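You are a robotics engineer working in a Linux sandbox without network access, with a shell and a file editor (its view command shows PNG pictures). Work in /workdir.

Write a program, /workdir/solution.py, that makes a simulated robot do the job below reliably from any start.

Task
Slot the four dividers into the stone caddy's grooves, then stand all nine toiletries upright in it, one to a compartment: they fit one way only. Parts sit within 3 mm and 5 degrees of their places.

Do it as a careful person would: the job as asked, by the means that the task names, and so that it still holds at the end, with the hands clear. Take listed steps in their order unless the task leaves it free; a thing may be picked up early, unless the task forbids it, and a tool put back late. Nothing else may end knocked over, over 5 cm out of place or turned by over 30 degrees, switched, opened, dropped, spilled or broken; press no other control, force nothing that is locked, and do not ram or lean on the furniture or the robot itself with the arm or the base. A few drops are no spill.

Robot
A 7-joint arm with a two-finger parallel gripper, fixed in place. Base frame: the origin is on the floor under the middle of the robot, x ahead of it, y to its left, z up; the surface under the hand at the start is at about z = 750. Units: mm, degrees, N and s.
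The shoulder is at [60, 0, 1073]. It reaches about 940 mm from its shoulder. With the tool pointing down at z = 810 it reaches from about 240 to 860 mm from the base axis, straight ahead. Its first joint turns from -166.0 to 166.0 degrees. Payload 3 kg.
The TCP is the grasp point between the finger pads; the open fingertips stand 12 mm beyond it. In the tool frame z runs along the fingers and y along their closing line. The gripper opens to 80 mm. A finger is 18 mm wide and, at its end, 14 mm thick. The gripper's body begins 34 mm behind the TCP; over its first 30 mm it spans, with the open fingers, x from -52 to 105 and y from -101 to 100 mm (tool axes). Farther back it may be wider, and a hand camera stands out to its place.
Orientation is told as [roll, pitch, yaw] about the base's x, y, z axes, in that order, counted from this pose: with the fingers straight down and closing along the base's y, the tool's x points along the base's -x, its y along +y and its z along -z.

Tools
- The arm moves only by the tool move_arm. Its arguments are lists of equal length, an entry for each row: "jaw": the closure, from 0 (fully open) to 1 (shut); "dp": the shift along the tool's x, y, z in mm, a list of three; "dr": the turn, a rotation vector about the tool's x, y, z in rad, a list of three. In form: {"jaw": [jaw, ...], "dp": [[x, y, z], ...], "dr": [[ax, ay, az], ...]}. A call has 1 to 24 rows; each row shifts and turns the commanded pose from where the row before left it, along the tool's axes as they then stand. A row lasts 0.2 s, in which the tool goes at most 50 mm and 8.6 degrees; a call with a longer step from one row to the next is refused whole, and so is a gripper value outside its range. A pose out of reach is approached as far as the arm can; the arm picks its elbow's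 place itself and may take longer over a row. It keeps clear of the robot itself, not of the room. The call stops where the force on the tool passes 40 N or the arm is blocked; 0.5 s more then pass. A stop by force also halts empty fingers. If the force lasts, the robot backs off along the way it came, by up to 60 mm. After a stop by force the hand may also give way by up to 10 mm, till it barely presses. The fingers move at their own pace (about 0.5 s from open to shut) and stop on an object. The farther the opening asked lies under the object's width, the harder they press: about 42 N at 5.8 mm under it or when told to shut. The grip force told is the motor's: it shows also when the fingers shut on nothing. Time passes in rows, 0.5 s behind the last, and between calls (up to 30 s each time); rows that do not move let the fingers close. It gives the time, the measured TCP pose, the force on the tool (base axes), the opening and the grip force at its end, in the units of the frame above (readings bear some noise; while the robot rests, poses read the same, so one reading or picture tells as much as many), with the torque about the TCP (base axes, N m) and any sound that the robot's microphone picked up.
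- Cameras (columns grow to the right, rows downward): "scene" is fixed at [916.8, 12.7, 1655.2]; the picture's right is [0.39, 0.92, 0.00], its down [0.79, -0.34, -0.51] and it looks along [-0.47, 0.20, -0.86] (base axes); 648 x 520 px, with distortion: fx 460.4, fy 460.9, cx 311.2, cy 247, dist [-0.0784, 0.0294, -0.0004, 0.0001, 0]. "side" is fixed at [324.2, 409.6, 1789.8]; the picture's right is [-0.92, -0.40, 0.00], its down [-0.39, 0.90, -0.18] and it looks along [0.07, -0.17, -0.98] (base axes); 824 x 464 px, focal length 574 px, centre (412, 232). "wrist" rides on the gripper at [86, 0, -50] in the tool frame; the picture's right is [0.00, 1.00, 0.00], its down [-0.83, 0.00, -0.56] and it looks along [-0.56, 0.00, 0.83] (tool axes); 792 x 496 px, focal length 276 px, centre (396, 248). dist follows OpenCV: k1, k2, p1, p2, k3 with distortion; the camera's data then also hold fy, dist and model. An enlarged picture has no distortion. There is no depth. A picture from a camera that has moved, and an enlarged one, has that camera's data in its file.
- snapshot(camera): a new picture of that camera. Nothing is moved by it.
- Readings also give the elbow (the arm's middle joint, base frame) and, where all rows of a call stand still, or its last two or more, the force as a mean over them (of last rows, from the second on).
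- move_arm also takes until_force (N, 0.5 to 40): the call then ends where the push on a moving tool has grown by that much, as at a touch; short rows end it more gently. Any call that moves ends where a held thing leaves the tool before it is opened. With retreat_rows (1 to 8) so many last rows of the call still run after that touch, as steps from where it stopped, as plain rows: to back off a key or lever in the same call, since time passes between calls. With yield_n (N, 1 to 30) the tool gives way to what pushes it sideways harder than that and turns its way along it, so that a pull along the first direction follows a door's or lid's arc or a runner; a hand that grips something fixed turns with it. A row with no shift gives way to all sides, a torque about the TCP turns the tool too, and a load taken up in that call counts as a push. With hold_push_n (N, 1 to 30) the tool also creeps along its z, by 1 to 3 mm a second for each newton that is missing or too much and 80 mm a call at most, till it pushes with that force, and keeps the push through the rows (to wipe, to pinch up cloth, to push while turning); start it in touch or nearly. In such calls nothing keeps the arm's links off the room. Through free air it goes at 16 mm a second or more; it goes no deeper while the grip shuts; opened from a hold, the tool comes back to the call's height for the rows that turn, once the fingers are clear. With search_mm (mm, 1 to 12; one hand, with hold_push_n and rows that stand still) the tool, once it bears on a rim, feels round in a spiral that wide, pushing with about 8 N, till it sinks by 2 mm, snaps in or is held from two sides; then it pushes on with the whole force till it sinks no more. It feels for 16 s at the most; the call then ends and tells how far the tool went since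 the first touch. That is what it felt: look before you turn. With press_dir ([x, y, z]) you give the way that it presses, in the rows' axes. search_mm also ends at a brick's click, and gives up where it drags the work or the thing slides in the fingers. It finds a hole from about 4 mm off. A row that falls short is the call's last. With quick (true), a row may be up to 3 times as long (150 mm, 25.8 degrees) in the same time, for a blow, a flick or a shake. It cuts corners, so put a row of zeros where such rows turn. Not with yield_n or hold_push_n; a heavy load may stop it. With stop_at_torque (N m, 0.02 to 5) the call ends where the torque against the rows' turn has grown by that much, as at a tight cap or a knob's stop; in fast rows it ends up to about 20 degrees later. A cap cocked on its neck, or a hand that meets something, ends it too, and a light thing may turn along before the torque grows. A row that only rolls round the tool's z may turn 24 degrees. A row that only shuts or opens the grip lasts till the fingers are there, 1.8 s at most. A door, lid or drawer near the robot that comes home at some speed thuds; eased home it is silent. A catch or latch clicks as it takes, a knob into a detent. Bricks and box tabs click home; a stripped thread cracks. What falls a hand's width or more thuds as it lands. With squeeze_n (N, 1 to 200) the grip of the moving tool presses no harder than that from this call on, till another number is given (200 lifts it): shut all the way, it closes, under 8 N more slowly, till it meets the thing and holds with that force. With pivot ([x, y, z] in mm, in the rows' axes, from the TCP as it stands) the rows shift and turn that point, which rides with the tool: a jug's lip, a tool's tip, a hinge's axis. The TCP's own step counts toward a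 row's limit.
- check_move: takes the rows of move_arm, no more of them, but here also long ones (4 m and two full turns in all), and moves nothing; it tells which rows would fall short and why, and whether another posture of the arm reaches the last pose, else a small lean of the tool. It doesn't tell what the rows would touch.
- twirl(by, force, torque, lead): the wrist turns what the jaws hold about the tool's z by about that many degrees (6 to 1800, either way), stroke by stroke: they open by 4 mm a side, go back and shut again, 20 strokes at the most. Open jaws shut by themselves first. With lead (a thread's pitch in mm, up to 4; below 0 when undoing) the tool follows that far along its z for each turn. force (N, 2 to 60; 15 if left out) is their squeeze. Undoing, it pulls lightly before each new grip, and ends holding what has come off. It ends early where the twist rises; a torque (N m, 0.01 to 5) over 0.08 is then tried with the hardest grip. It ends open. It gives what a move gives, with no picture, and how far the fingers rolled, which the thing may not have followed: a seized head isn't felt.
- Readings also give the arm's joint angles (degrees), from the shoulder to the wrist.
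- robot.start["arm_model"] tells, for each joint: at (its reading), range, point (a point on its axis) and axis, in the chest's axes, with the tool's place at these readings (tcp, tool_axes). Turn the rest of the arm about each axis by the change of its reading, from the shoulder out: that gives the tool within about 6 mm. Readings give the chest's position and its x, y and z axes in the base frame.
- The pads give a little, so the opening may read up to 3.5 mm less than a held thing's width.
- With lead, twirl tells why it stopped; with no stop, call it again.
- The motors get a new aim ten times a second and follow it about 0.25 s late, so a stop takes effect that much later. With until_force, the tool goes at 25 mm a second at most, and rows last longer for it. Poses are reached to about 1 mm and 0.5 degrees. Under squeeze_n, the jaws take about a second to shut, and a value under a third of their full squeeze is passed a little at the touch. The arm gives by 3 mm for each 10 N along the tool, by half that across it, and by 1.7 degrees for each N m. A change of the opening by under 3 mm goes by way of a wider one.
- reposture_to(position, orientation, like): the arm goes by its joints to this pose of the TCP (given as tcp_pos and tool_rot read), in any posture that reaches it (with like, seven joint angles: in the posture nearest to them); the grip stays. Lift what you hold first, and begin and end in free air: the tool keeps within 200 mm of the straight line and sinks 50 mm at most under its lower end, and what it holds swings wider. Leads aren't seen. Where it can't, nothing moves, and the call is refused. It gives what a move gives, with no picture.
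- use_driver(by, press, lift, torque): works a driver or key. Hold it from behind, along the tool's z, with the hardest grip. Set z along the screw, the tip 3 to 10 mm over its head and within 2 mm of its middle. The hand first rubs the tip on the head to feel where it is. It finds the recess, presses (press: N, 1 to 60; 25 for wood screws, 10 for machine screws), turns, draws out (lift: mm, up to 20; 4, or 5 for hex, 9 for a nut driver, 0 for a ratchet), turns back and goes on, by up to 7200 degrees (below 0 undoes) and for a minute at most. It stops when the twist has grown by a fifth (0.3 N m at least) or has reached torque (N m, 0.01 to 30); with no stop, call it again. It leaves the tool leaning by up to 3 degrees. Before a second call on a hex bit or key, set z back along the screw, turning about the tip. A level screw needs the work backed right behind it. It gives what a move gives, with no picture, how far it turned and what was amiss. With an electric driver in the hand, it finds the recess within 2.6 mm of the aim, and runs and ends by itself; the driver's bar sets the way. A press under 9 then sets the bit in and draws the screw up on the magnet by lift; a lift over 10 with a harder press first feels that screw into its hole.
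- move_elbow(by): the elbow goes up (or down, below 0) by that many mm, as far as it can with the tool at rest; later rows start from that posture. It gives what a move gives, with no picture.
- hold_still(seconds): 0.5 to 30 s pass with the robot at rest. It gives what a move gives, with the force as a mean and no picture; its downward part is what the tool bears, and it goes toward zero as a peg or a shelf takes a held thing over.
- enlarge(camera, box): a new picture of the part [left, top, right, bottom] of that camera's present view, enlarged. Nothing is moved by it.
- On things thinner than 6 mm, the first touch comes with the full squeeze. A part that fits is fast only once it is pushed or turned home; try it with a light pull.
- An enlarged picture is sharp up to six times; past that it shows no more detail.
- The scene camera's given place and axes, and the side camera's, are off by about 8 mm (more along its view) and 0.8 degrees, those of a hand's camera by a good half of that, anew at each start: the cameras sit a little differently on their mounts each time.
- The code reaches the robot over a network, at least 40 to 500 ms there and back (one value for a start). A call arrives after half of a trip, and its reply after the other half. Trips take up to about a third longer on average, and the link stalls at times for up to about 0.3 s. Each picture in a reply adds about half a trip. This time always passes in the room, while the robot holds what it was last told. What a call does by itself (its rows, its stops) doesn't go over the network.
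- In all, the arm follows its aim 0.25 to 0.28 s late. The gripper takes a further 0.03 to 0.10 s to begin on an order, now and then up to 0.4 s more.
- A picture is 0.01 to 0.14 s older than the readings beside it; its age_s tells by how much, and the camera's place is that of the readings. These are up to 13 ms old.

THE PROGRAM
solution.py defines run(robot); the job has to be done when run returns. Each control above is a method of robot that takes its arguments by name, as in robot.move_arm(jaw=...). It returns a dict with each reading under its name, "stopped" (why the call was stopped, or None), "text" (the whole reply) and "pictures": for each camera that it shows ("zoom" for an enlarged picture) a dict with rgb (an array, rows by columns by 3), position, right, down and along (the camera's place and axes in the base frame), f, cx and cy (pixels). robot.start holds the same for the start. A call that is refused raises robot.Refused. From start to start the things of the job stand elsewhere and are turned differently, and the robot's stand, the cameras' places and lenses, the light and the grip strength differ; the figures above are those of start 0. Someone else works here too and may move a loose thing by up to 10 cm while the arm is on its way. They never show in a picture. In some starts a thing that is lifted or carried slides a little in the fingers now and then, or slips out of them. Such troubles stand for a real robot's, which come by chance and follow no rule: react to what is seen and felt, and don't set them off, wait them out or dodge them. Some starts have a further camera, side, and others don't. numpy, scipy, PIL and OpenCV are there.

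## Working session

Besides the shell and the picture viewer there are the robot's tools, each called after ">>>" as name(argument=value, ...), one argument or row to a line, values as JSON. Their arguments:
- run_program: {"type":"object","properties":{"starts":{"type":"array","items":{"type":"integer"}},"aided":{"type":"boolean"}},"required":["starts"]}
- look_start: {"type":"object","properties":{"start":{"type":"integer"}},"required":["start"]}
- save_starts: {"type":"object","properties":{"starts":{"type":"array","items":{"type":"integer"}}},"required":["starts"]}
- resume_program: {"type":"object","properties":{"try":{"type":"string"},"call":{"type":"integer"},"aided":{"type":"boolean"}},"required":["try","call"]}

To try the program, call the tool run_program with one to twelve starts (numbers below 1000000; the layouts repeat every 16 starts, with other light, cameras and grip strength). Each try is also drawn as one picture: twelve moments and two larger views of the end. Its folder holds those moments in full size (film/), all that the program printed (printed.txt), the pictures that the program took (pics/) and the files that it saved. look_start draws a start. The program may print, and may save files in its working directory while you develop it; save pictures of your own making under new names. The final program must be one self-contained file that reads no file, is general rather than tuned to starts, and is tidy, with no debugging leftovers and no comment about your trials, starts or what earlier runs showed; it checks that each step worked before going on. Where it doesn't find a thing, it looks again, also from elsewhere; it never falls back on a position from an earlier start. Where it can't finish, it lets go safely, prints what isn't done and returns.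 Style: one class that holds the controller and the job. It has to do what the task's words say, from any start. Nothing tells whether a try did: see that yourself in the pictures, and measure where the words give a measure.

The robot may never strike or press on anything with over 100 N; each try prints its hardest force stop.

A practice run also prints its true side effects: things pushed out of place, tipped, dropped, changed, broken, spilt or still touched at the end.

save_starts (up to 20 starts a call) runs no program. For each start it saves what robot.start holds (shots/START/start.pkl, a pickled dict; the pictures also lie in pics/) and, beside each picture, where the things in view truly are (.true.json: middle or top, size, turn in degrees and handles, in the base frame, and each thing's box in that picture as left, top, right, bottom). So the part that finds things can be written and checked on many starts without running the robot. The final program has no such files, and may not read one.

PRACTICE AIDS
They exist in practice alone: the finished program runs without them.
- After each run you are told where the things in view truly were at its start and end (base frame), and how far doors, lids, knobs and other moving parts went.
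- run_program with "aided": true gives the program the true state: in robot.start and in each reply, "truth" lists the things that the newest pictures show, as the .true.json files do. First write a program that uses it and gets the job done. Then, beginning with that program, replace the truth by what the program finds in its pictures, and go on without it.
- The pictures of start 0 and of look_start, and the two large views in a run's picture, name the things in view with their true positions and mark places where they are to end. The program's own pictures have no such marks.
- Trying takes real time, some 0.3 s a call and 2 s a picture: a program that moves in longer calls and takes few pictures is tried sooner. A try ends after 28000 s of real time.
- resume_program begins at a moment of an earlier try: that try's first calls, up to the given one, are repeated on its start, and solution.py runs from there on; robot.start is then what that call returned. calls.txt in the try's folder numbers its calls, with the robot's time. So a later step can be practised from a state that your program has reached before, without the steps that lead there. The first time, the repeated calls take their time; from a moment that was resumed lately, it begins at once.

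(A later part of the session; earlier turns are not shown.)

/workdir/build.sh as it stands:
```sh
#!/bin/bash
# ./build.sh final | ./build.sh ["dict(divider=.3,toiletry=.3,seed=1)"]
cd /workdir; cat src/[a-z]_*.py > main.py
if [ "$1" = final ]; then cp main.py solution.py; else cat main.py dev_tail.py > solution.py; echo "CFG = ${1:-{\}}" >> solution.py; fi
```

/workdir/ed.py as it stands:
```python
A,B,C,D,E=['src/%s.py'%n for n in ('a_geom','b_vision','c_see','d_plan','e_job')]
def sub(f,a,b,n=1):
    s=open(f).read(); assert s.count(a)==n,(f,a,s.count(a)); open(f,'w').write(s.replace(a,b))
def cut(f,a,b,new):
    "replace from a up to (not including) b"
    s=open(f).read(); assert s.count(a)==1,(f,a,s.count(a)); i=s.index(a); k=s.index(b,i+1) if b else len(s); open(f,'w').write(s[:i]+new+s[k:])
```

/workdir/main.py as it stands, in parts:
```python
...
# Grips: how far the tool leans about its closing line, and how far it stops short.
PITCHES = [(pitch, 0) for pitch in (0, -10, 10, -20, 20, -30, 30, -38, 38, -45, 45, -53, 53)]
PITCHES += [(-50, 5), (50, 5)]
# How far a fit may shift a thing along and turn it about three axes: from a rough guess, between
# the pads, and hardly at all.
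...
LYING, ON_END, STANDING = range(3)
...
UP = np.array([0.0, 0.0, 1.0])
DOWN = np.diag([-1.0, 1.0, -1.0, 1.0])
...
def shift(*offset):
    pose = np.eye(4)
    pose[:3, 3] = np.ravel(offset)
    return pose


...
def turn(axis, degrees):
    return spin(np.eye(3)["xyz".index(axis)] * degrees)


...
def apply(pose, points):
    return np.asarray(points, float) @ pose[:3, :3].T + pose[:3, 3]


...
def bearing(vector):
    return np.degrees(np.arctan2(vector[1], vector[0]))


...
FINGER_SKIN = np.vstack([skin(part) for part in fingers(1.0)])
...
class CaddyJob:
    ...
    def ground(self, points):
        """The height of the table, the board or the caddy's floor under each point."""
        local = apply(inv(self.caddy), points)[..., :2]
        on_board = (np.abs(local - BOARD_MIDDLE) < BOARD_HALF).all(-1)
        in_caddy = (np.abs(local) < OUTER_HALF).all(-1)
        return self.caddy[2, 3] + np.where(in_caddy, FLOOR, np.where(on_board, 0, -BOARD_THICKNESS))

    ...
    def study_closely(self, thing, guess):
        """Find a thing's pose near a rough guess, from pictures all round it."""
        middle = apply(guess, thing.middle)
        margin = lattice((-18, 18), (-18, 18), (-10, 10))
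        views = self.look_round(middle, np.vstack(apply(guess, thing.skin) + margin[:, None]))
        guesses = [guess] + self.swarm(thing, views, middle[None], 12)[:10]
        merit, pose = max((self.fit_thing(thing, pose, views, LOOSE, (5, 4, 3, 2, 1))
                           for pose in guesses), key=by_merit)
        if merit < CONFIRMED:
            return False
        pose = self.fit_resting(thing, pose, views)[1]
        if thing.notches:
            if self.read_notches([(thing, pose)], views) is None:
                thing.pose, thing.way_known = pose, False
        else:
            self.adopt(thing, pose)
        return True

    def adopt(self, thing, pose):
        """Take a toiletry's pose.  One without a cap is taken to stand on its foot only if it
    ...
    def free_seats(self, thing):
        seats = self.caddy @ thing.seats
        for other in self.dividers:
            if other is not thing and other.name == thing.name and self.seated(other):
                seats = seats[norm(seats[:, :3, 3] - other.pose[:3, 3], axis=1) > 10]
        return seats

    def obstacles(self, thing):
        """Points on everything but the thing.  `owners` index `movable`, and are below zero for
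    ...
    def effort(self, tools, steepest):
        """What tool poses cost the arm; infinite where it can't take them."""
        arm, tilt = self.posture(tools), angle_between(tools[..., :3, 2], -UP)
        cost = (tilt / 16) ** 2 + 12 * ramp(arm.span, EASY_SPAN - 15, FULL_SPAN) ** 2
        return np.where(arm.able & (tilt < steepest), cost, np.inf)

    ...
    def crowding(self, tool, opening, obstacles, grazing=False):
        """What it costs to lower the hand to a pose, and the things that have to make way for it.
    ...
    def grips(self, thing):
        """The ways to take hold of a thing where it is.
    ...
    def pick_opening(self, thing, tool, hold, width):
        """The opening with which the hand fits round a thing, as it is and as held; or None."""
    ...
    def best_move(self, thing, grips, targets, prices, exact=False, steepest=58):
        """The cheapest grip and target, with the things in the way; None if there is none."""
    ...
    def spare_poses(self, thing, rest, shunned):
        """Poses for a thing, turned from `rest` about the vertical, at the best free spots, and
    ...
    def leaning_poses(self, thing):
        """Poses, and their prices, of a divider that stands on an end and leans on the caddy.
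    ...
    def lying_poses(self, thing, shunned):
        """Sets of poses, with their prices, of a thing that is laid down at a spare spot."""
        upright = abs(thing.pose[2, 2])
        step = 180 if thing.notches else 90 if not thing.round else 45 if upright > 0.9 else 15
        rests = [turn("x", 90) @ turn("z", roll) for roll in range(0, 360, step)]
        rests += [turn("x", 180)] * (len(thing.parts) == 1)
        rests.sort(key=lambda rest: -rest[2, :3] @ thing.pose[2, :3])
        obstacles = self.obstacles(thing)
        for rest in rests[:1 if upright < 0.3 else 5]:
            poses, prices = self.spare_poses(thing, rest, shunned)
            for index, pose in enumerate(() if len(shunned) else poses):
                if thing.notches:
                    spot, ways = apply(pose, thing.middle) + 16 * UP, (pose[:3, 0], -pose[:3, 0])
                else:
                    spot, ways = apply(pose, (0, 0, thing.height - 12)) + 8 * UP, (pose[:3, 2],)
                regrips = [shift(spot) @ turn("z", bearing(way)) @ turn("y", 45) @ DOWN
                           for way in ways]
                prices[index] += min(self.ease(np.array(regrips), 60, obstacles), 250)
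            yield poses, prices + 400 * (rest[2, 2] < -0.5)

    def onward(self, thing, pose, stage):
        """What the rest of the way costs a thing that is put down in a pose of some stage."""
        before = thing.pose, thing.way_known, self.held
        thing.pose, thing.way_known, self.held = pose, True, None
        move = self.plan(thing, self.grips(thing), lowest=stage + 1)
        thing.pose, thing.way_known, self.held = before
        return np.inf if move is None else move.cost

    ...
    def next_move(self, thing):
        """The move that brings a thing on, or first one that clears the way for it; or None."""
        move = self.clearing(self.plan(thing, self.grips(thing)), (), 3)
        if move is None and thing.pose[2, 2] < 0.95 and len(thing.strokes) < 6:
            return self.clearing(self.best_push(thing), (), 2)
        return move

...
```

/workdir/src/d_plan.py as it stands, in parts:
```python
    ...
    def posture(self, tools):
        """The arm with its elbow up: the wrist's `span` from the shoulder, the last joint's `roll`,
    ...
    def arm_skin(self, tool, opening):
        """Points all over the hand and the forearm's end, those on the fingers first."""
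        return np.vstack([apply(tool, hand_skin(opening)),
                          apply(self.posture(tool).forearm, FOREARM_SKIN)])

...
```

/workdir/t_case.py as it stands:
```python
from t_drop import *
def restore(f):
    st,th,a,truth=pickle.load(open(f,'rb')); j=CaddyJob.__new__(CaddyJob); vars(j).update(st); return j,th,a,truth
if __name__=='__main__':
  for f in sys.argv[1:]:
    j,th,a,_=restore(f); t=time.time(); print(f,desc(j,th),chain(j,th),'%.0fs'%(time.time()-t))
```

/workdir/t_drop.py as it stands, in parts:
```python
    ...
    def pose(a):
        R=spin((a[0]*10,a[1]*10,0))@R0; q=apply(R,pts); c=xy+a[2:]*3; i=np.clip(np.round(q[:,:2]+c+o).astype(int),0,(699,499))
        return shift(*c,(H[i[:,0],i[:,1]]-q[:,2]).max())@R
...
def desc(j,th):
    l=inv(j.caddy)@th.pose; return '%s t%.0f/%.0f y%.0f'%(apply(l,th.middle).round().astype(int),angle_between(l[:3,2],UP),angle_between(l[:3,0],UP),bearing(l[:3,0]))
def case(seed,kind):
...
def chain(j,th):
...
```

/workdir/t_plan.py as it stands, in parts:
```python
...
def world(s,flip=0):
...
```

```bash
cd /workdir; export OMP_NUM_THREADS=1; cat > /tmp/c.py <<'E'
import sys; sys.path.insert(0,'/workdir')
from t_case import *
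os.environ['SC']='70'
j,th=case(110,'d'); print(apply(inv(j.caddy),j.shoulder),[(t.name[:4],desc(j,t)) for t in j.things])
for k in range(3):
    P,pr=j.leaning_poses(th); print([ (desc(j,Record(pose=p,middle=th.middle)),round(min(c,9999))) for p,c in zip(P[::4],pr[::4])])
    g=j.grips(th); m=j.best_move(th,g,P,pr); print('lean',m and (m.cost,[b.name for b in m.blockers]))
    if m: 
        print(desc(j,Record(pose=m.target,middle=th.middle)),'onward',j.onward(th,m.target,ON_END))
    m=j.next_move(th); m.thing.pose=m.target; print(m.thing.name,round(m.cost),desc(j,m.thing))
E
python3 /tmp/c.py
```

```text
[-267.7 -652.6  314. ] [('long', '[  0 -35  25] t0/90 y0'), ('long', '[ 0  9 25] t0/90 y0'), ('shor', '[124 -66   2] t90/90 y44'), ('shor', '[-100 -122   15] t0/90 y0'), ('cold', '[ 237 -175   25] t0/90 y-18'), ('lip ', '[-355  -33   23] t0/90 y121'), ('soap', '[-362   35   26] t0/90 y91'), ('cott', '[186  36  40] t0/90 y-133'), ('nail', '[379 -23  31] t0/90 y-70'), ('scen', '[-358 -172   36] t0/90 y-80'), ('rose', '[-48 135  42] t0/90 y156'), ('talc', '[-150   45   57] t0/90 y5'), ('hair', '[-155  -42   60] t0/90 y107')]
[('[ 85 -50  69] t90/174 y0', 9999), ('[85  0 69] t90/174 y0', 9999), ('[85 50 69] t90/174 y0', 9999), ('[50 77 69] t90/174 y90', 8), ('[ 0 77 69] t90/174 y90', 8), ('[-50  77  69] t90/174 y90', 13), ('[-85  50  69] t90/174 y-180', 9999), ('[-85   0  69] t90/174 y-180', 9999), ('[-85 -50  69] t90/174 y-180', 9999), ('[-50 -77  69] t90/174 y-90', 8), ('[  0 -77  69] t90/174 y-90', 8), ('[ 50 -77  69] t90/174 y-90', 8)]
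lean None
short divider 2160 [190 -65   2] t90/90 y-30
[('[ 85 -50  69] t90/174 y0', 9999), ('[85  0 69] t90/174 y0', 9999), ('[85 50 69] t90/174 y0', 9999), ('[50 77 69] t90/174 y90', 8), ('[ 0 77 69] t90/174 y90', 8), ('[-50  77  69] t90/174 y90', 13), ('[-85  50  69] t90/174 y-180', 9999), ('[-85   0  69] t90/174 y-180', 9999), ('[-85 -50  69] t90/174 y-180', 9999), ('[-50 -77  69] t90/174 y-90', 8), ('[  0 -77  69] t90/174 y-90', 8), ('[ 50 -77  69] t90/174 y-90', 8)]
lean None
short divider 2155 [175 -65   2] t90/90 y-60
[('[ 85 -50  69] t90/174 y0', 9999), ('[85  0 69] t90/174 y0', 9999), ('[85 50 69] t90/174 y0', 9999), ('[50 77 69] t90/174 y90', 8), ('[ 0 77 69] t90/174 y90', 8), ('[-50  77  69] t90/174 y90', 13), ('[-85  50  69] t90/174 y-180', 9999), ('[-85   0  69] t90/174 y-180', 9999), ('[-85 -50  69] t90/174 y-180', 9999), ('[-50 -77  69] t90/174 y-90', 8), ('[  0 -77  69] t90/174 y-90', 8), ('[ 50 -77  69] t90/174 y-90', 8)]
lean None
short divider 2155 [190 -65   2] t90/90 y-30
```

```bash
cd /workdir; export OMP_NUM_THREADS=1; cat > /tmp/c.py <<'E'
import sys; sys.path.insert(0,'/workdir')
from t_case import *
import collections
os.environ['SC']='70'
j,th=case(110,'d'); P,pr=j.leaning_poses(th); ob=j.obstacles(th); ok=np.isfinite(pr); P=P[ok]
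g=j.grips(th); seen=set()
for h,w,t in zip(g.holds,g.widths,g.tools):
    pl=P@inv(h); e=j.effort(pl,58)
    for k in np.flatnonzero(np.isfinite(e)):
        c=j.crowding(pl[k],w+7,ob,True)[0]
        if c<np.inf and w>20:
            ih=inv(h); key=(tuple(ih[:3,3].round()),tuple(ih[:3,2].round(1)),tuple(ih[:3,0].round(1)))
            if key not in seen: seen.add(key); print('tcp in thing',ih[:3,3],'z',ih[:3,2],'x',ih[:3,0],'at',desc(j,Record(pose=P[k],middle=th.middle)),'%.0f'%(c+e[k]), 'pick', j.effort(t[None],58), j.pick_opening(th,t,h,w), j.crowding(t,w+12,ob,True)[0])
orig=j.onward
def on(t,p,st):
    r=orig(t,p,st); print('  onward',st,desc(j,Record(pose=p,middle=t.middle)),r); return r
j.onward=on
j.next_move(th)
E
python3 /tmp/c.py | cut -c1-200 | head -60
```

```text
tcp in thing [-0.  11.9 15. ] z [-0.8 -0.6 -0. ] x [ 0.6 -0.8  0. ] at [-50 -77  69] t90/6 y90 114 pick [inf] 42.0 inf
tcp in thing [ 3.8 12.1 15. ] z [-0.8 -0.6 -0. ] x [ 0.6 -0.8  0. ] at [-50 -77  69] t90/6 y90 218 pick [inf] 42.0 inf
tcp in thing [-0.  11.9 15. ] z [ 0.8 -0.6  0. ] x [-0.6 -0.8 -0. ] at [-50 -77  69] t90/174 y-90 114 pick [inf] 42.0 inf
tcp in thing [-3.8 12.1 15. ] z [ 0.8 -0.6  0. ] x [-0.6 -0.8 -0. ] at [-50 -77  69] t90/174 y-90 218 pick [inf] 42.0 inf
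tcp in thing [-35.   11.9  15. ] z [ 0.8 -0.6  0. ] x [0.6 0.8 0. ] at [-50 -77  69] t90/174 y-90 114 pick [inf] 42.0 inf
tcp in thing [-38.8  12.1  15. ] z [ 0.8 -0.6  0. ] x [0.6 0.8 0. ] at [-50 -77  69] t90/174 y-90 120 pick [inf] 42.0 inf
tcp in thing [-35.   11.9  15. ] z [ 0.8 -0.6  0. ] x [-0.6 -0.8 -0. ] at [-50 -77  69] t90/174 y-90 114 pick [inf] 42.0 inf
tcp in thing [-38.8  12.1  15. ] z [ 0.8 -0.6  0. ] x [-0.6 -0.8 -0. ] at [-50 -77  69] t90/174 y-90 120 pick [inf] 42.0 inf
tcp in thing [35.  11.9 15. ] z [-0.8 -0.6 -0. ] x [ 0.6 -0.8  0. ] at [-50 -77  69] t90/6 y90 114 pick [inf] 42.0 inf
tcp in thing [38.8 12.1 15. ] z [-0.8 -0.6 -0. ] x [ 0.6 -0.8  0. ] at [-50 -77  69] t90/6 y90 120 pick [inf] 42.0 inf
tcp in thing [35.  11.9 15. ] z [-0.8 -0.6 -0. ] x [-0.6  0.8 -0. ] at [-50 -77  69] t90/6 y90 114 pick [inf] 42.0 inf
tcp in thing [38.8 12.1 15. ] z [-0.8 -0.6 -0. ] x [-0.6  0.8 -0. ] at [-50 -77  69] t90/6 y90 120 pick [inf] 42.0 inf
tcp in thing [-56.   11.9  15. ] z [ 0.8 -0.6  0. ] x [0.6 0.8 0. ] at [-50 -77  69] t90/174 y-90 9 pick [inf] 42.0 inf
tcp in thing [-59.8  12.1  15. ] z [ 0.8 -0.6  0. ] x [0.6 0.8 0. ] at [-50 -77  69] t90/174 y-90 15 pick [inf] 42.0 inf
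tcp in thing [-56.   11.9  15. ] z [ 0.8 -0.6  0. ] x [-0.6 -0.8 -0. ] at [-50 -77  69] t90/174 y-90 9 pick [inf] 42.0 inf
tcp in thing [-59.8  12.1  15. ] z [ 0.8 -0.6  0. ] x [-0.6 -0.8 -0. ] at [-50 -77  69] t90/174 y-90 15 pick [inf] 42.0 inf
tcp in thing [56.  11.9 15. ] z [-0.8 -0.6 -0. ] x [ 0.6 -0.8  0. ] at [-50 -77  69] t90/6 y90 9 pick [inf] 42.0 inf
tcp in thing [59.8 12.1 15. ] z [-0.8 -0.6 -0. ] x [ 0.6 -0.8  0. ] at [-50 -77  69] t90/6 y90 15 pick [inf] 42.0 inf
tcp in thing [56.  11.9 15. ] z [-0.8 -0.6 -0. ] x [-0.6  0.8 -0. ] at [-50 -77  69] t90/6 y90 9 pick [inf] 42.0 inf
tcp in thing [59.8 12.1 15. ] z [-0.8 -0.6 -0. ] x [-0.6  0.8 -0. ] at [-50 -77  69] t90/6 y90 15 pick [inf] 42.0 inf
tcp in thing [-67.5  11.9  15. ] z [ 0.8 -0.6  0. ] x [0.6 0.8 0. ] at [-50 -77  69] t90/174 y-90 9 pick [inf] 42.0 inf
tcp in thing [-71.3  12.1  15. ] z [ 0.8 -0.6  0. ] x [0.6 0.8 0. ] at [-50 -77  69] t90/174 y-90 16 pick [inf] 42.0 inf
tcp in thing [-67.5  11.9  15. ] z [ 0.8 -0.6  0. ] x [-0.6 -0.8 -0. ] at [-50 -77  69] t90/174 y-90 9 pick [inf] 42.0 inf
tcp in thing [-71.3  12.1  15. ] z [ 0.8 -0.6  0. ] x [-0.6 -0.8 -0. ] at [-50 -77  69] t90/174 y-90 16 pick [inf] 42.0 inf
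tcp in thing [67.5 11.9 15. ] z [-0.8 -0.6 -0. ] x [ 0.6 -0.8  0. ] at [-50 -77  69] t90/6 y90 9 pick [inf] 42.0 inf
tcp in thing [71.3 12.1 15. ] z [-0.8 -0.6 -0. ] x [ 0.6 -0.8  0. ] at [-50 -77  69] t90/6 y90 16 pick [inf] 42.0 inf
tcp in thing [67.5 11.9 15. ] z [-0.8 -0.6 -0. ] x [-0.6  0.8 -0. ] at [-50 -77  69] t90/6 y90 9 pick [inf] 42.0 inf
tcp in thing [71.3 12.1 15. ] z [-0.8 -0.6 -0. ] x [-0.6  0.8 -0. ] at [-50 -77  69] t90/6 y90 16 pick [inf] 42.0 inf
  onward 0 [190 -65   2] t90/90 y-30 inf
  onward 0 [-235  -95    2] t90/90 y120 inf
  onward 0 [195 -55   2] t90/90 y180 inf
  onward 0 [190 -65   2] t90/90 y150 inf
  onward 0 [175 -65   2] t90/90 y120 inf
```

```bash
cd /workdir; python3 - <<'E'
from ed import *
cut(D,'''                if thing.notches:
                    spot, ways = apply(pose, thing.middle) + 16 * UP''','''                prices[index] += min(self.ease''','''                if thing.notches:
                    ends = [(thing.middle + (56 * side, 0, 0), side * pose[:3, 0], 17, 52)
                            for side in (-1, 1)]
                else:
                    ends = [((0, 0, thing.height - 12), pose[:3, 2], 8, 45)]
                regrips = [shift(apply(pose, end) + rise * UP) @ turn("z", bearing(way))
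                           @ turn("y", pitch) @ DOWN for end, way, rise, pitch in ends]
''')
E
./build.sh final; export OMP_NUM_THREADS=1;  SC=70 python3 t_drop.py d "[110,100,106]" v; (SC=50 timeout 450 python3 t_drop.py d "range(200,280)" > /tmp/d0.txt &) ; SC=50 timeout 450 python3 t_drop.py t "range(200,320)" > /tmp/t0.txt; cut -c1-150 /tmp/d0.txt /tmp/t0.txt
```

```text
110 BAD short [124 -66   2] t90/90 y44 cott:up lay lay lay lay lay lay lay lay lay lay lay lay lay lay lay 53s
100 OK  short [62 11 42] t90/90 y58 lay end up nail:up seat 24s
106 OK  short [ 128 -167   12] t88/82 y16 scen:up lay hair:up end up seat 27s
bad 1 of 3
201 OK  long  [-73 -71  42] t90/90 y21 talc:up lay end up cold:up seat 32s
206 BAD short [118 -65   2] t90/90 y43 cott:up lay lay lay lay lay lay lay lay lay lay lay lay lay lay lay 55s
208 OK  short [-46  24  42] t90/90 y73 lay end up lip :up cott:up seat 24s
210 OK  long  [39 61 42] t90/90 y-3 scen:up rose:up talc:up end cold:up up nail:up seat 74s
213 OK  long  [-21 -21  30] t90/103 y1 lay end up cott:up seat 27s
215 OK  short [-97 -94   9] t107/88 y-7 soap:up scen:up hair:up end up seat 38s
216 OK  short [102  44   2] t90/90 y93 rose:lay lay end up seat 21s
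203 OK  soap  [ 45 122  10] t98/172 y-164 DRAG [-39.  22.   0.] lay up seat 39s
234 OK  nail  [119  49  19] t90/90 y-179 DRAG [10. 17.  0.] soap:up lay scen:up talc:up up seat 39s
243 OK  hair  [  4 -96  18] t90/54 y-90 DRAG [-70.   0.   0.] lay up seat 60s
```

```bash
cd /workdir; export OMP_NUM_THREADS=1; cat > /tmp/c.py <<'E'
import sys; sys.path.insert(0,'/workdir')
from t_case import *
import collections
os.environ['SC']='70'
j,th=case(110,'d')
orig=j.onward
def on(t,p,st):
    r=orig(t,p,st); print('  onward',t.name,st,desc(j,Record(pose=p,middle=t.middle)),r); return r
j.onward=on
for k in range(3):
    m=j.next_move(th); m.thing.pose=m.target; print(m.thing.name,round(m.cost),desc(j,m.thing))
P,pr=j.leaning_poses(th); ob=j.obstacles(th); ok=np.isfinite(pr); P=P[ok]
g=j.grips(th); seen=set()
for h,w,t in zip(g.holds,g.widths,g.tools):
    pl=P@inv(h); e=j.effort(pl,58)
    for k in np.flatnonzero(np.isfinite(e)):
        c=j.crowding(pl[k],w+7,ob,True)[0]
        if c<50 and w>20:
            ih=inv(h); key=(tuple(ih[:3,3].round()),tuple(ih[:3,2].round(1)),tuple(ih[:3,0].round(1)))
            A_=j.posture(t); S=j.arm_skin(t,w+12); H=S[:,2]-j.ground(S)
            if key not in seen: seen.add(key); print('tcp',ih[:3,3],'z',ih[:3,2],'x',ih[:3,0],'%.0f'%(c+e[k]), 'pick', j.effort(t[None],58),'span %.0f roll %.0f'%(A_.span,A_.roll), j.crowding(t,w+12,ob,True)[0],'h %.1f %.1f'%(H[:len(FINGER_SKIN)].min(),H[len(FINGER_SKIN):].min()))
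E
python3 /tmp/c.py | cut -c1-200 | head -50; grep -n "def lying_poses" -A24 src/d_plan.py
```

```text
  onward short divider 0 [270 -45   2] t90/90 y-90 inf
  onward short divider 0 [175 -65   2] t90/90 y120 inf
  onward short divider 0 [175 -65   2] t90/90 y-60 inf
  onward short divider 0 [-255  -65    2] t90/90 y-90 inf
  onward short divider 0 [190 -65   2] t90/90 y-30 inf
  onward cotton bud box 2 [-260  -95   40] t0/90 y180 0.0556815924993806
cotton bud box 33 [-260  -95   40] t0/90 y180
  onward short divider 0 [190 -35   2] t90/90 y-60 inf
  onward short divider 0 [190 -35   2] t90/90 y120 inf
  onward short divider 0 [270 -35   2] t90/90 y-90 inf
  onward short divider 0 [175 -80   2] t90/90 y150 inf
  onward short divider 0 [175 -80   2] t90/90 y-30 inf
short divider 2156 [190 -35   2] t90/90 y-60
  onward short divider 0 [190 -35   2] t90/90 y120 inf
  onward short divider 0 [235 -60   2] t90/90 y-60 inf
  onward short divider 0 [270 -35   2] t90/90 y-90 inf
  onward short divider 0 [175 -80   2] t90/90 y-30 inf
  onward short divider 0 [175 -80   2] t90/90 y150 inf
short divider 2155 [190 -35   2] t90/90 y120
tcp [ 0.  11.9 15. ] z [-0.8 -0.6  0. ] x [ 0.6 -0.8 -0. ] 13 pick [inf] span 784 roll 130 inf h -0.5 -51.0
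tcp [ 0.  11.9 15. ] z [ 0.8 -0.6 -0. ] x [-0.6 -0.8  0. ] 13 pick [11.] span 667 roll -122 inf h -0.5 -51.0
tcp [-35.   11.9  15. ] z [ 0.8 -0.6 -0. ] x [ 0.6  0.8 -0. ] 4 pick [11.] span 661 roll 55 inf h -0.5 -2.3
tcp [-35.   11.9  15. ] z [ 0.8 -0.6 -0. ] x [-0.6 -0.8  0. ] 15 pick [11.] span 661 roll -125 inf h -0.5 -51.0
tcp [35.  11.9 15. ] z [-0.8 -0.6  0. ] x [ 0.6 -0.8 -0. ] 15 pick [inf] span 805 roll 131 inf h -0.5 -51.0
tcp [35.  11.9 15. ] z [-0.8 -0.6  0. ] x [-0.6  0.8  0. ] 4 pick [inf] span 805 roll -49 inf h -0.5 -2.3
tcp [-56.   11.9  15. ] z [ 0.8 -0.6 -0. ] x [ 0.6  0.8 -0. ] 9 pick [11.] span 658 roll 54 inf h -0.5 -2.3
tcp [-59.8  12.1  15. ] z [ 0.8 -0.6 -0. ] x [ 0.6  0.8 -0. ] 15 pick [9.8] span 656 roll 56 inf h -0.5 1.3
tcp [-56.   11.9  15. ] z [ 0.8 -0.6 -0. ] x [-0.6 -0.8  0. ] 9 pick [11.] span 658 roll -126 inf h -0.5 -51.0
tcp [-59.8  12.1  15. ] z [ 0.8 -0.6 -0. ] x [-0.6 -0.8  0. ] 15 pick [9.8] span 656 roll -124 inf h -0.5 -45.2
tcp [56.  11.9 15. ] z [-0.8 -0.6  0. ] x [ 0.6 -0.8 -0. ] 9 pick [inf] span 817 roll 132 inf h -0.5 -42.0
tcp [59.8 12.1 15. ] z [-0.8 -0.6  0. ] x [ 0.6 -0.8 -0. ] 15 pick [inf] span 813 roll 132 inf h -0.5 -36.2
tcp [56.  11.9 15. ] z [-0.8 -0.6  0. ] x [-0.6  0.8  0. ] 9 pick [inf] span 817 roll -48 inf h -0.5 -2.3
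tcp [59.8 12.1 15. ] z [-0.8 -0.6  0. ] x [-0.6  0.8  0. ] 15 pick [inf] span 813 roll -48 inf h -0.5 1.3
tcp [-67.5  11.9  15. ] z [ 0.8 -0.6 -0. ] x [ 0.6  0.8 -0. ] 9 pick [11.] span 656 roll 54 inf h -0.5 -2.3
tcp [-71.3  12.1  15. ] z [ 0.8 -0.6 -0. ] x [ 0.6  0.8 -0. ] 16 pick [9.8] span 654 roll 56 inf h -0.5 1.3
tcp [-67.5  11.9  15. ] z [ 0.8 -0.6 -0. ] x [-0.6 -0.8  0. ] 9 pick [11.] span 656 roll -126 inf h -0.5 -51.0
tcp [-71.3  12.1  15. ] z [ 0.8 -0.6 -0. ] x [-0.6 -0.8  0. ] 16 pick [9.8] span 654 roll -124 inf h -0.5 -45.2
tcp [67.5 11.9 15. ] z [-0.8 -0.6  0. ] x [ 0.6 -0.8 -0. ] 9 pick [inf] span 824 roll 133 inf h -0.5 -42.0
tcp [71.3 12.1 15. ] z [-0.8 -0.6  0. ] x [ 0.6 -0.8 -0. ] 16 pick [inf] span 820 roll 132 inf h -0.5 -36.2
tcp [67.5 11.9 15. ] z [-0.8 -0.6  0. ] x [-0.6  0.8  0. ] 9 pick [inf] span 824 roll -47 inf h -0.5 -2.3
tcp [71.3 12.1 15. ] z [-0.8 -0.6  0. ] x [-0.6  0.8  0. ] 16 pick [inf] span 820 roll -48 inf h -0.5 1.3
457:    def lying_poses(self, thing, shunned):
458-        """Sets of poses, with their prices, of a thing that is laid down at a spare spot."""
459-        upright = abs(thing.pose[2, 2])
460-        step = 180 if thing.notches else 90 if not thing.round else 45 if upright > 0.9 else 15
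461-        rests = [turn("x", 90) @ turn("z", roll) for roll in range(0, 360, step)]
462-        rests += [turn("x", 180)] * (len(thing.parts) == 1)
463-        rests.sort(key=lambda rest: -rest[2, :3] @ thing.pose[2, :3])
464-        obstacles = self.obstacles(thing)
465-        for rest in rests[:1 if upright < 0.3 else 5]:
466-            poses, prices = self.spare_poses(thing, rest, shunned)
467-            for index, pose in enumerate(() if len(shunned) else poses):
468-                if thing.notches:
469-                    ends = [(thing.middle + (56 * side, 0, 0), side * pose[:3, 0], 17, 52)
470-                            for side in (-1, 1)]
471-                else:
472-                    ends = [((0, 0, thing.height - 12), pose[:3, 2], 8, 45)]
473-                regrips = [shift(apply(pose, end) + rise * UP) @ turn("z", bearing(way))
474-                           @ turn("y", pitch) @ DOWN for end, way, rise, pitch in ends]
475-                prices[index] += min(self.ease(np.array(regrips), 60, obstacles), 250)
476-            yield poses, prices + 400 * (rest[2, 2] < -0.5)
477-
478-    def onward(self, thing, pose, stage):
479-        """What the rest of the way costs a thing that is put down in a pose of some stage."""
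480-        before = thing.pose, thing.way_known, self.held
481-        thing.pose, thing.way_known, self.held = pose, True, None
```

```bash
cd /workdir; python3 - <<'E'
from ed import *
sub(A,'''PITCHES = [(pitch, 0) for pitch in (0, -10, 10, -20, 20, -30, 30, -38, 38, -45, 45, -53, 53)]
PITCHES += [(-50, 5), (50, 5)]
''','''PITCHES = [(0, 0)] + [(side * pitch, short) for pitch, short in (
    (10, 0), (20, 0), (30, 0), (38, 0), (45, 0), (48.5, 0), (53, 0), (50, 5)) for side in (-1, 1)]
''')
sub(D,"side * pose[:3, 0], 17, 52)","side * pose[:3, 0], 16, 49)")
E
./build.sh final; export OMP_NUM_THREADS=1;  (SC=50 python3 t_drop.py d "[206]" v &); SC=70 python3 t_drop.py d "[110]" v; sleep 10
```

```text
206 OK  short [118 -65   2] t90/90 y43 cott:up lay cold:up end up seat 32s
bad 0 of 1
110 OK  short [124 -66   2] t90/90 y44 cott:up lay cold:up end up seat 38s
bad 0 of 1
```

```bash
cd /workdir; export OMP_NUM_THREADS=1; awk 'length>100' src/*.py; cat > t_flat.py <<'E'
from t_drop import *
kind=sys.argv[1]; bad=0
for s in range(16):
  for n in eval(sys.argv[2]):
    r=np.random.default_rng(s*20+n); j,_=world(s)
    for t in j.things[:n]: t.pose=j.free_seats(t)[0]
    th=j.things[n]; a=apply(inv(j.caddy),th.pose[:3,3])[:2]
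    rest=turn('x',90)@turn('z',0 if th.notches else r.choice([0,90]))
    P,pr=j.spare_poses(th,rest,()); k=np.argsort(pr)[r.integers(min(40,len(pr)))]; th.pose=P[k]
    d=desc(j,th); t=time.time(); ok,out=chain(j,th); bad+=not ok
    print(s,'OK ' if ok else 'BAD',th.name[:5],d,' '.join(out),'%.0fs'%(time.time()-t),flush=True)
print('bad',bad)
E
mkdir -p /tmp/bg; cp main.py t_plan.py t_drop.py t_flat.py /tmp/bg/; ln -sfn /workdir/shots /tmp/bg/shots; cd /tmp/bg; timeout 400 python3 t_plan.py > /tmp/plan.txt 2>&1; cut -c1-220 /tmp/plan.txt; (nohup python3 t_flat.py d "(1,3)" > /tmp/flat_d.txt 2>&1 &); (nohup python3 t_flat.py t "range(4,13)" > /tmp/flat_t.txt 2>&1 &); cd /workdir; cp -r src src_v8; ./build.sh "dict(divider=.35,toiletry=.35,seed=11,limit=4500)"
```

```text
0 0 moves 14 7s worst 1.8 cotto->[ 315 -150] c30 t0/0 s529/542
1 0 moves 17 15s worst 3.6 talc ->[-350 -105] c31 t0/0 s600/428; long  c10 t10/10 s479/542; nail ->[-230   60] c31 t0/0 s539/576; short c13 t20/20 s442/606; rose ->[255 -44]L c95 t20/20 s699/577; rose ->[ 260 -110] c49 t
1 1 moves 17 15s worst 2.4 talc ->[-350 -105] c31 t0/0 s600/428; long  c10 t10/10 s479/542; nail ->[-230   60] c31 t0/0 s539/576; short c13 t20/20 s442/606; rose ->[191 -44]L c95 t20/20 s697/614; rose ->[ 260 -110] c48 t
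2 0 moves 15 9s worst 1.7 long  c3 t0/0 s469/661!1/26(sp465); long  c20 t30/30 s565/674; soap ->[-335 -105] c30 t0/0 s669/511; talc ->[-340   20] c33 t0/0 s618/633; cotto c16 t30/30 s710/658; rose  c4 t20/20 s689/543
3 0 moves 13 5s worst 1.0 
4 0 moves 13 6s worst 1.3 
5 0 moves 16 18s worst 7.6 talc ->[-255  -90] c29 t0/0 s575/426; short c21 t30/30 s481/665; cold  c13 t30/30 s693/593; lip b->[-338 -165]L c95 t0/0 s364/373; lip b->[   0 -120] c51 t53/37 s474/466; nail  c6 t20/20 s699/6
5 1 moves 15 11s worst 3.0 talc ->[-255  -90] c29 t0/0 s575/426; short c21 t30/30 s481/665; cold  c13 t30/30 s693/593; lip b->[-170   55] c50 t49/42 s458/692; nail  c6 t20/20 s699/628; rose  c9 t20/20 s707/503
6 0 moves 15 11s worst 3.7 scent->[-305 -145]L c81 t0/0 s326/346; scent->[-355 -125] c44 t49/42 s453/418!12/36(sp442); scent c0 t0/0 s364/442!12/38(sp373)
6 1 moves 15 11s worst 4.2 scent->[-333  -41]L c92 t0/0 s319/395; scent->[-230   65] c52 t51/40 s412/588
7 0 moves 15 11s worst 2.3 long  c14 t10/10 s533/591; cold  c15 t20/20 s708/570; lip b c4 t20/20 s514/498; cotto->[275 -55]L c93 t20/20 s698/669; cotto->[250 -50] c48 t49/42 s681/550; cotto c0 t0/0 s646/613!1/26(sp658)
7 1 moves 14 9s worst 2.6 long  c14 t10/10 s533/591; cold  c15 t20/20 s708/570; lip b c4 t20/20 s514/498; cotto->[250 -45] c48 t45/45 s690/551!1/22(sp699); cotto c0 t0/0 s650/613!2/26(sp664)
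8 0 moves 15 9s worst 1.9 rose ->[-311  -20]L c93 t20/20 s704/580; rose ->[-325  -90] c43 t45/45 s553/658
8 1 moves 15 9s worst 2.4 rose ->[-294  -95]L c109 t30/30 s706/539; rose ->[-325  -90] c43 t45/45 s567/658
9 0 moves 16 18s worst 8.1 talc ->[-225   65] c30 t0/0 s562/582; lip b->[-312 -109]L c90 t10/10 s521/435; lip b->[ 255 -120] c49 t53/37 s476/556
9 1 moves 16 16s worst 6.3 talc ->[-225   65] c30 t0/0 s562/582; lip b->[-302   -9]L c88 t10/10 s528/527; lip b->[ 255 -120] c49 t53/37 s545/556
10 0 moves 16 8s worst 1.9 talc ->[-350  -10] c36 t0/0 s620/667; soap  c13 t20/20 s672/684; cotto c12 t30/30 s707/632; nail ->[-250 -150] c62 t45/45 s718/519!1/16(sp724); rose ->[-245 -100] c51 t38/38 s712/594!1/11(sp720
11 0 moves 16 22s worst 11.9 long  c16 t30/30 s432/618; soap ->[-255  -70] c29 t0/0 s462/448; hair ->[-265 -110]L c78 t0/0 s496/463; hair ->[-315 -110] c43 t45/45 s652/447
11 1 moves 15 9s worst 4.0 long  c16 t30/30 s432/618; soap ->[-255  -70] c29 t0/0 s462/448; hair ->[-330  -50] c44 t45/45 s516/500
12 0 moves 15 9s worst 1.2 soap ->[-270  -45] c29 t0/0 s444/466; short c11 t10/10 s424/525; cotto->[-265  -60] c43 t20/20 s702/392
13 0 moves 15 7s worst 1.7 talc ->[-315 -100] c33 t0/0 s543/533; short c9 t10/10 s509/675; rose ->[-205  125] c48 t30/30 s698/661; cold  c23 t30/30 s717/665
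14 0 moves 15 7s worst 2.5 hair ->[-240  -50] c27 t0/0 s533/515; nail ->[ 265 -115] c58 t45/45 s714/591!2/6(sp705)
15 0 moves 15 9s worst 2.6 soap ->[-225  -30] c33 t0/0 s575/587; cotto c12 t20/20 s708/662; hair ->[-330  -95] c45 t45/45 s664/505
15 1 moves 16 18s worst 7.8 soap ->[-225  -30] c33 t0/0 s575/587; cotto c12 t20/20 s708/662; hair ->[-178    0]L c81 t0/0 s681/597; hair ->[-265  -85] c44 t45/45 s572/561
```

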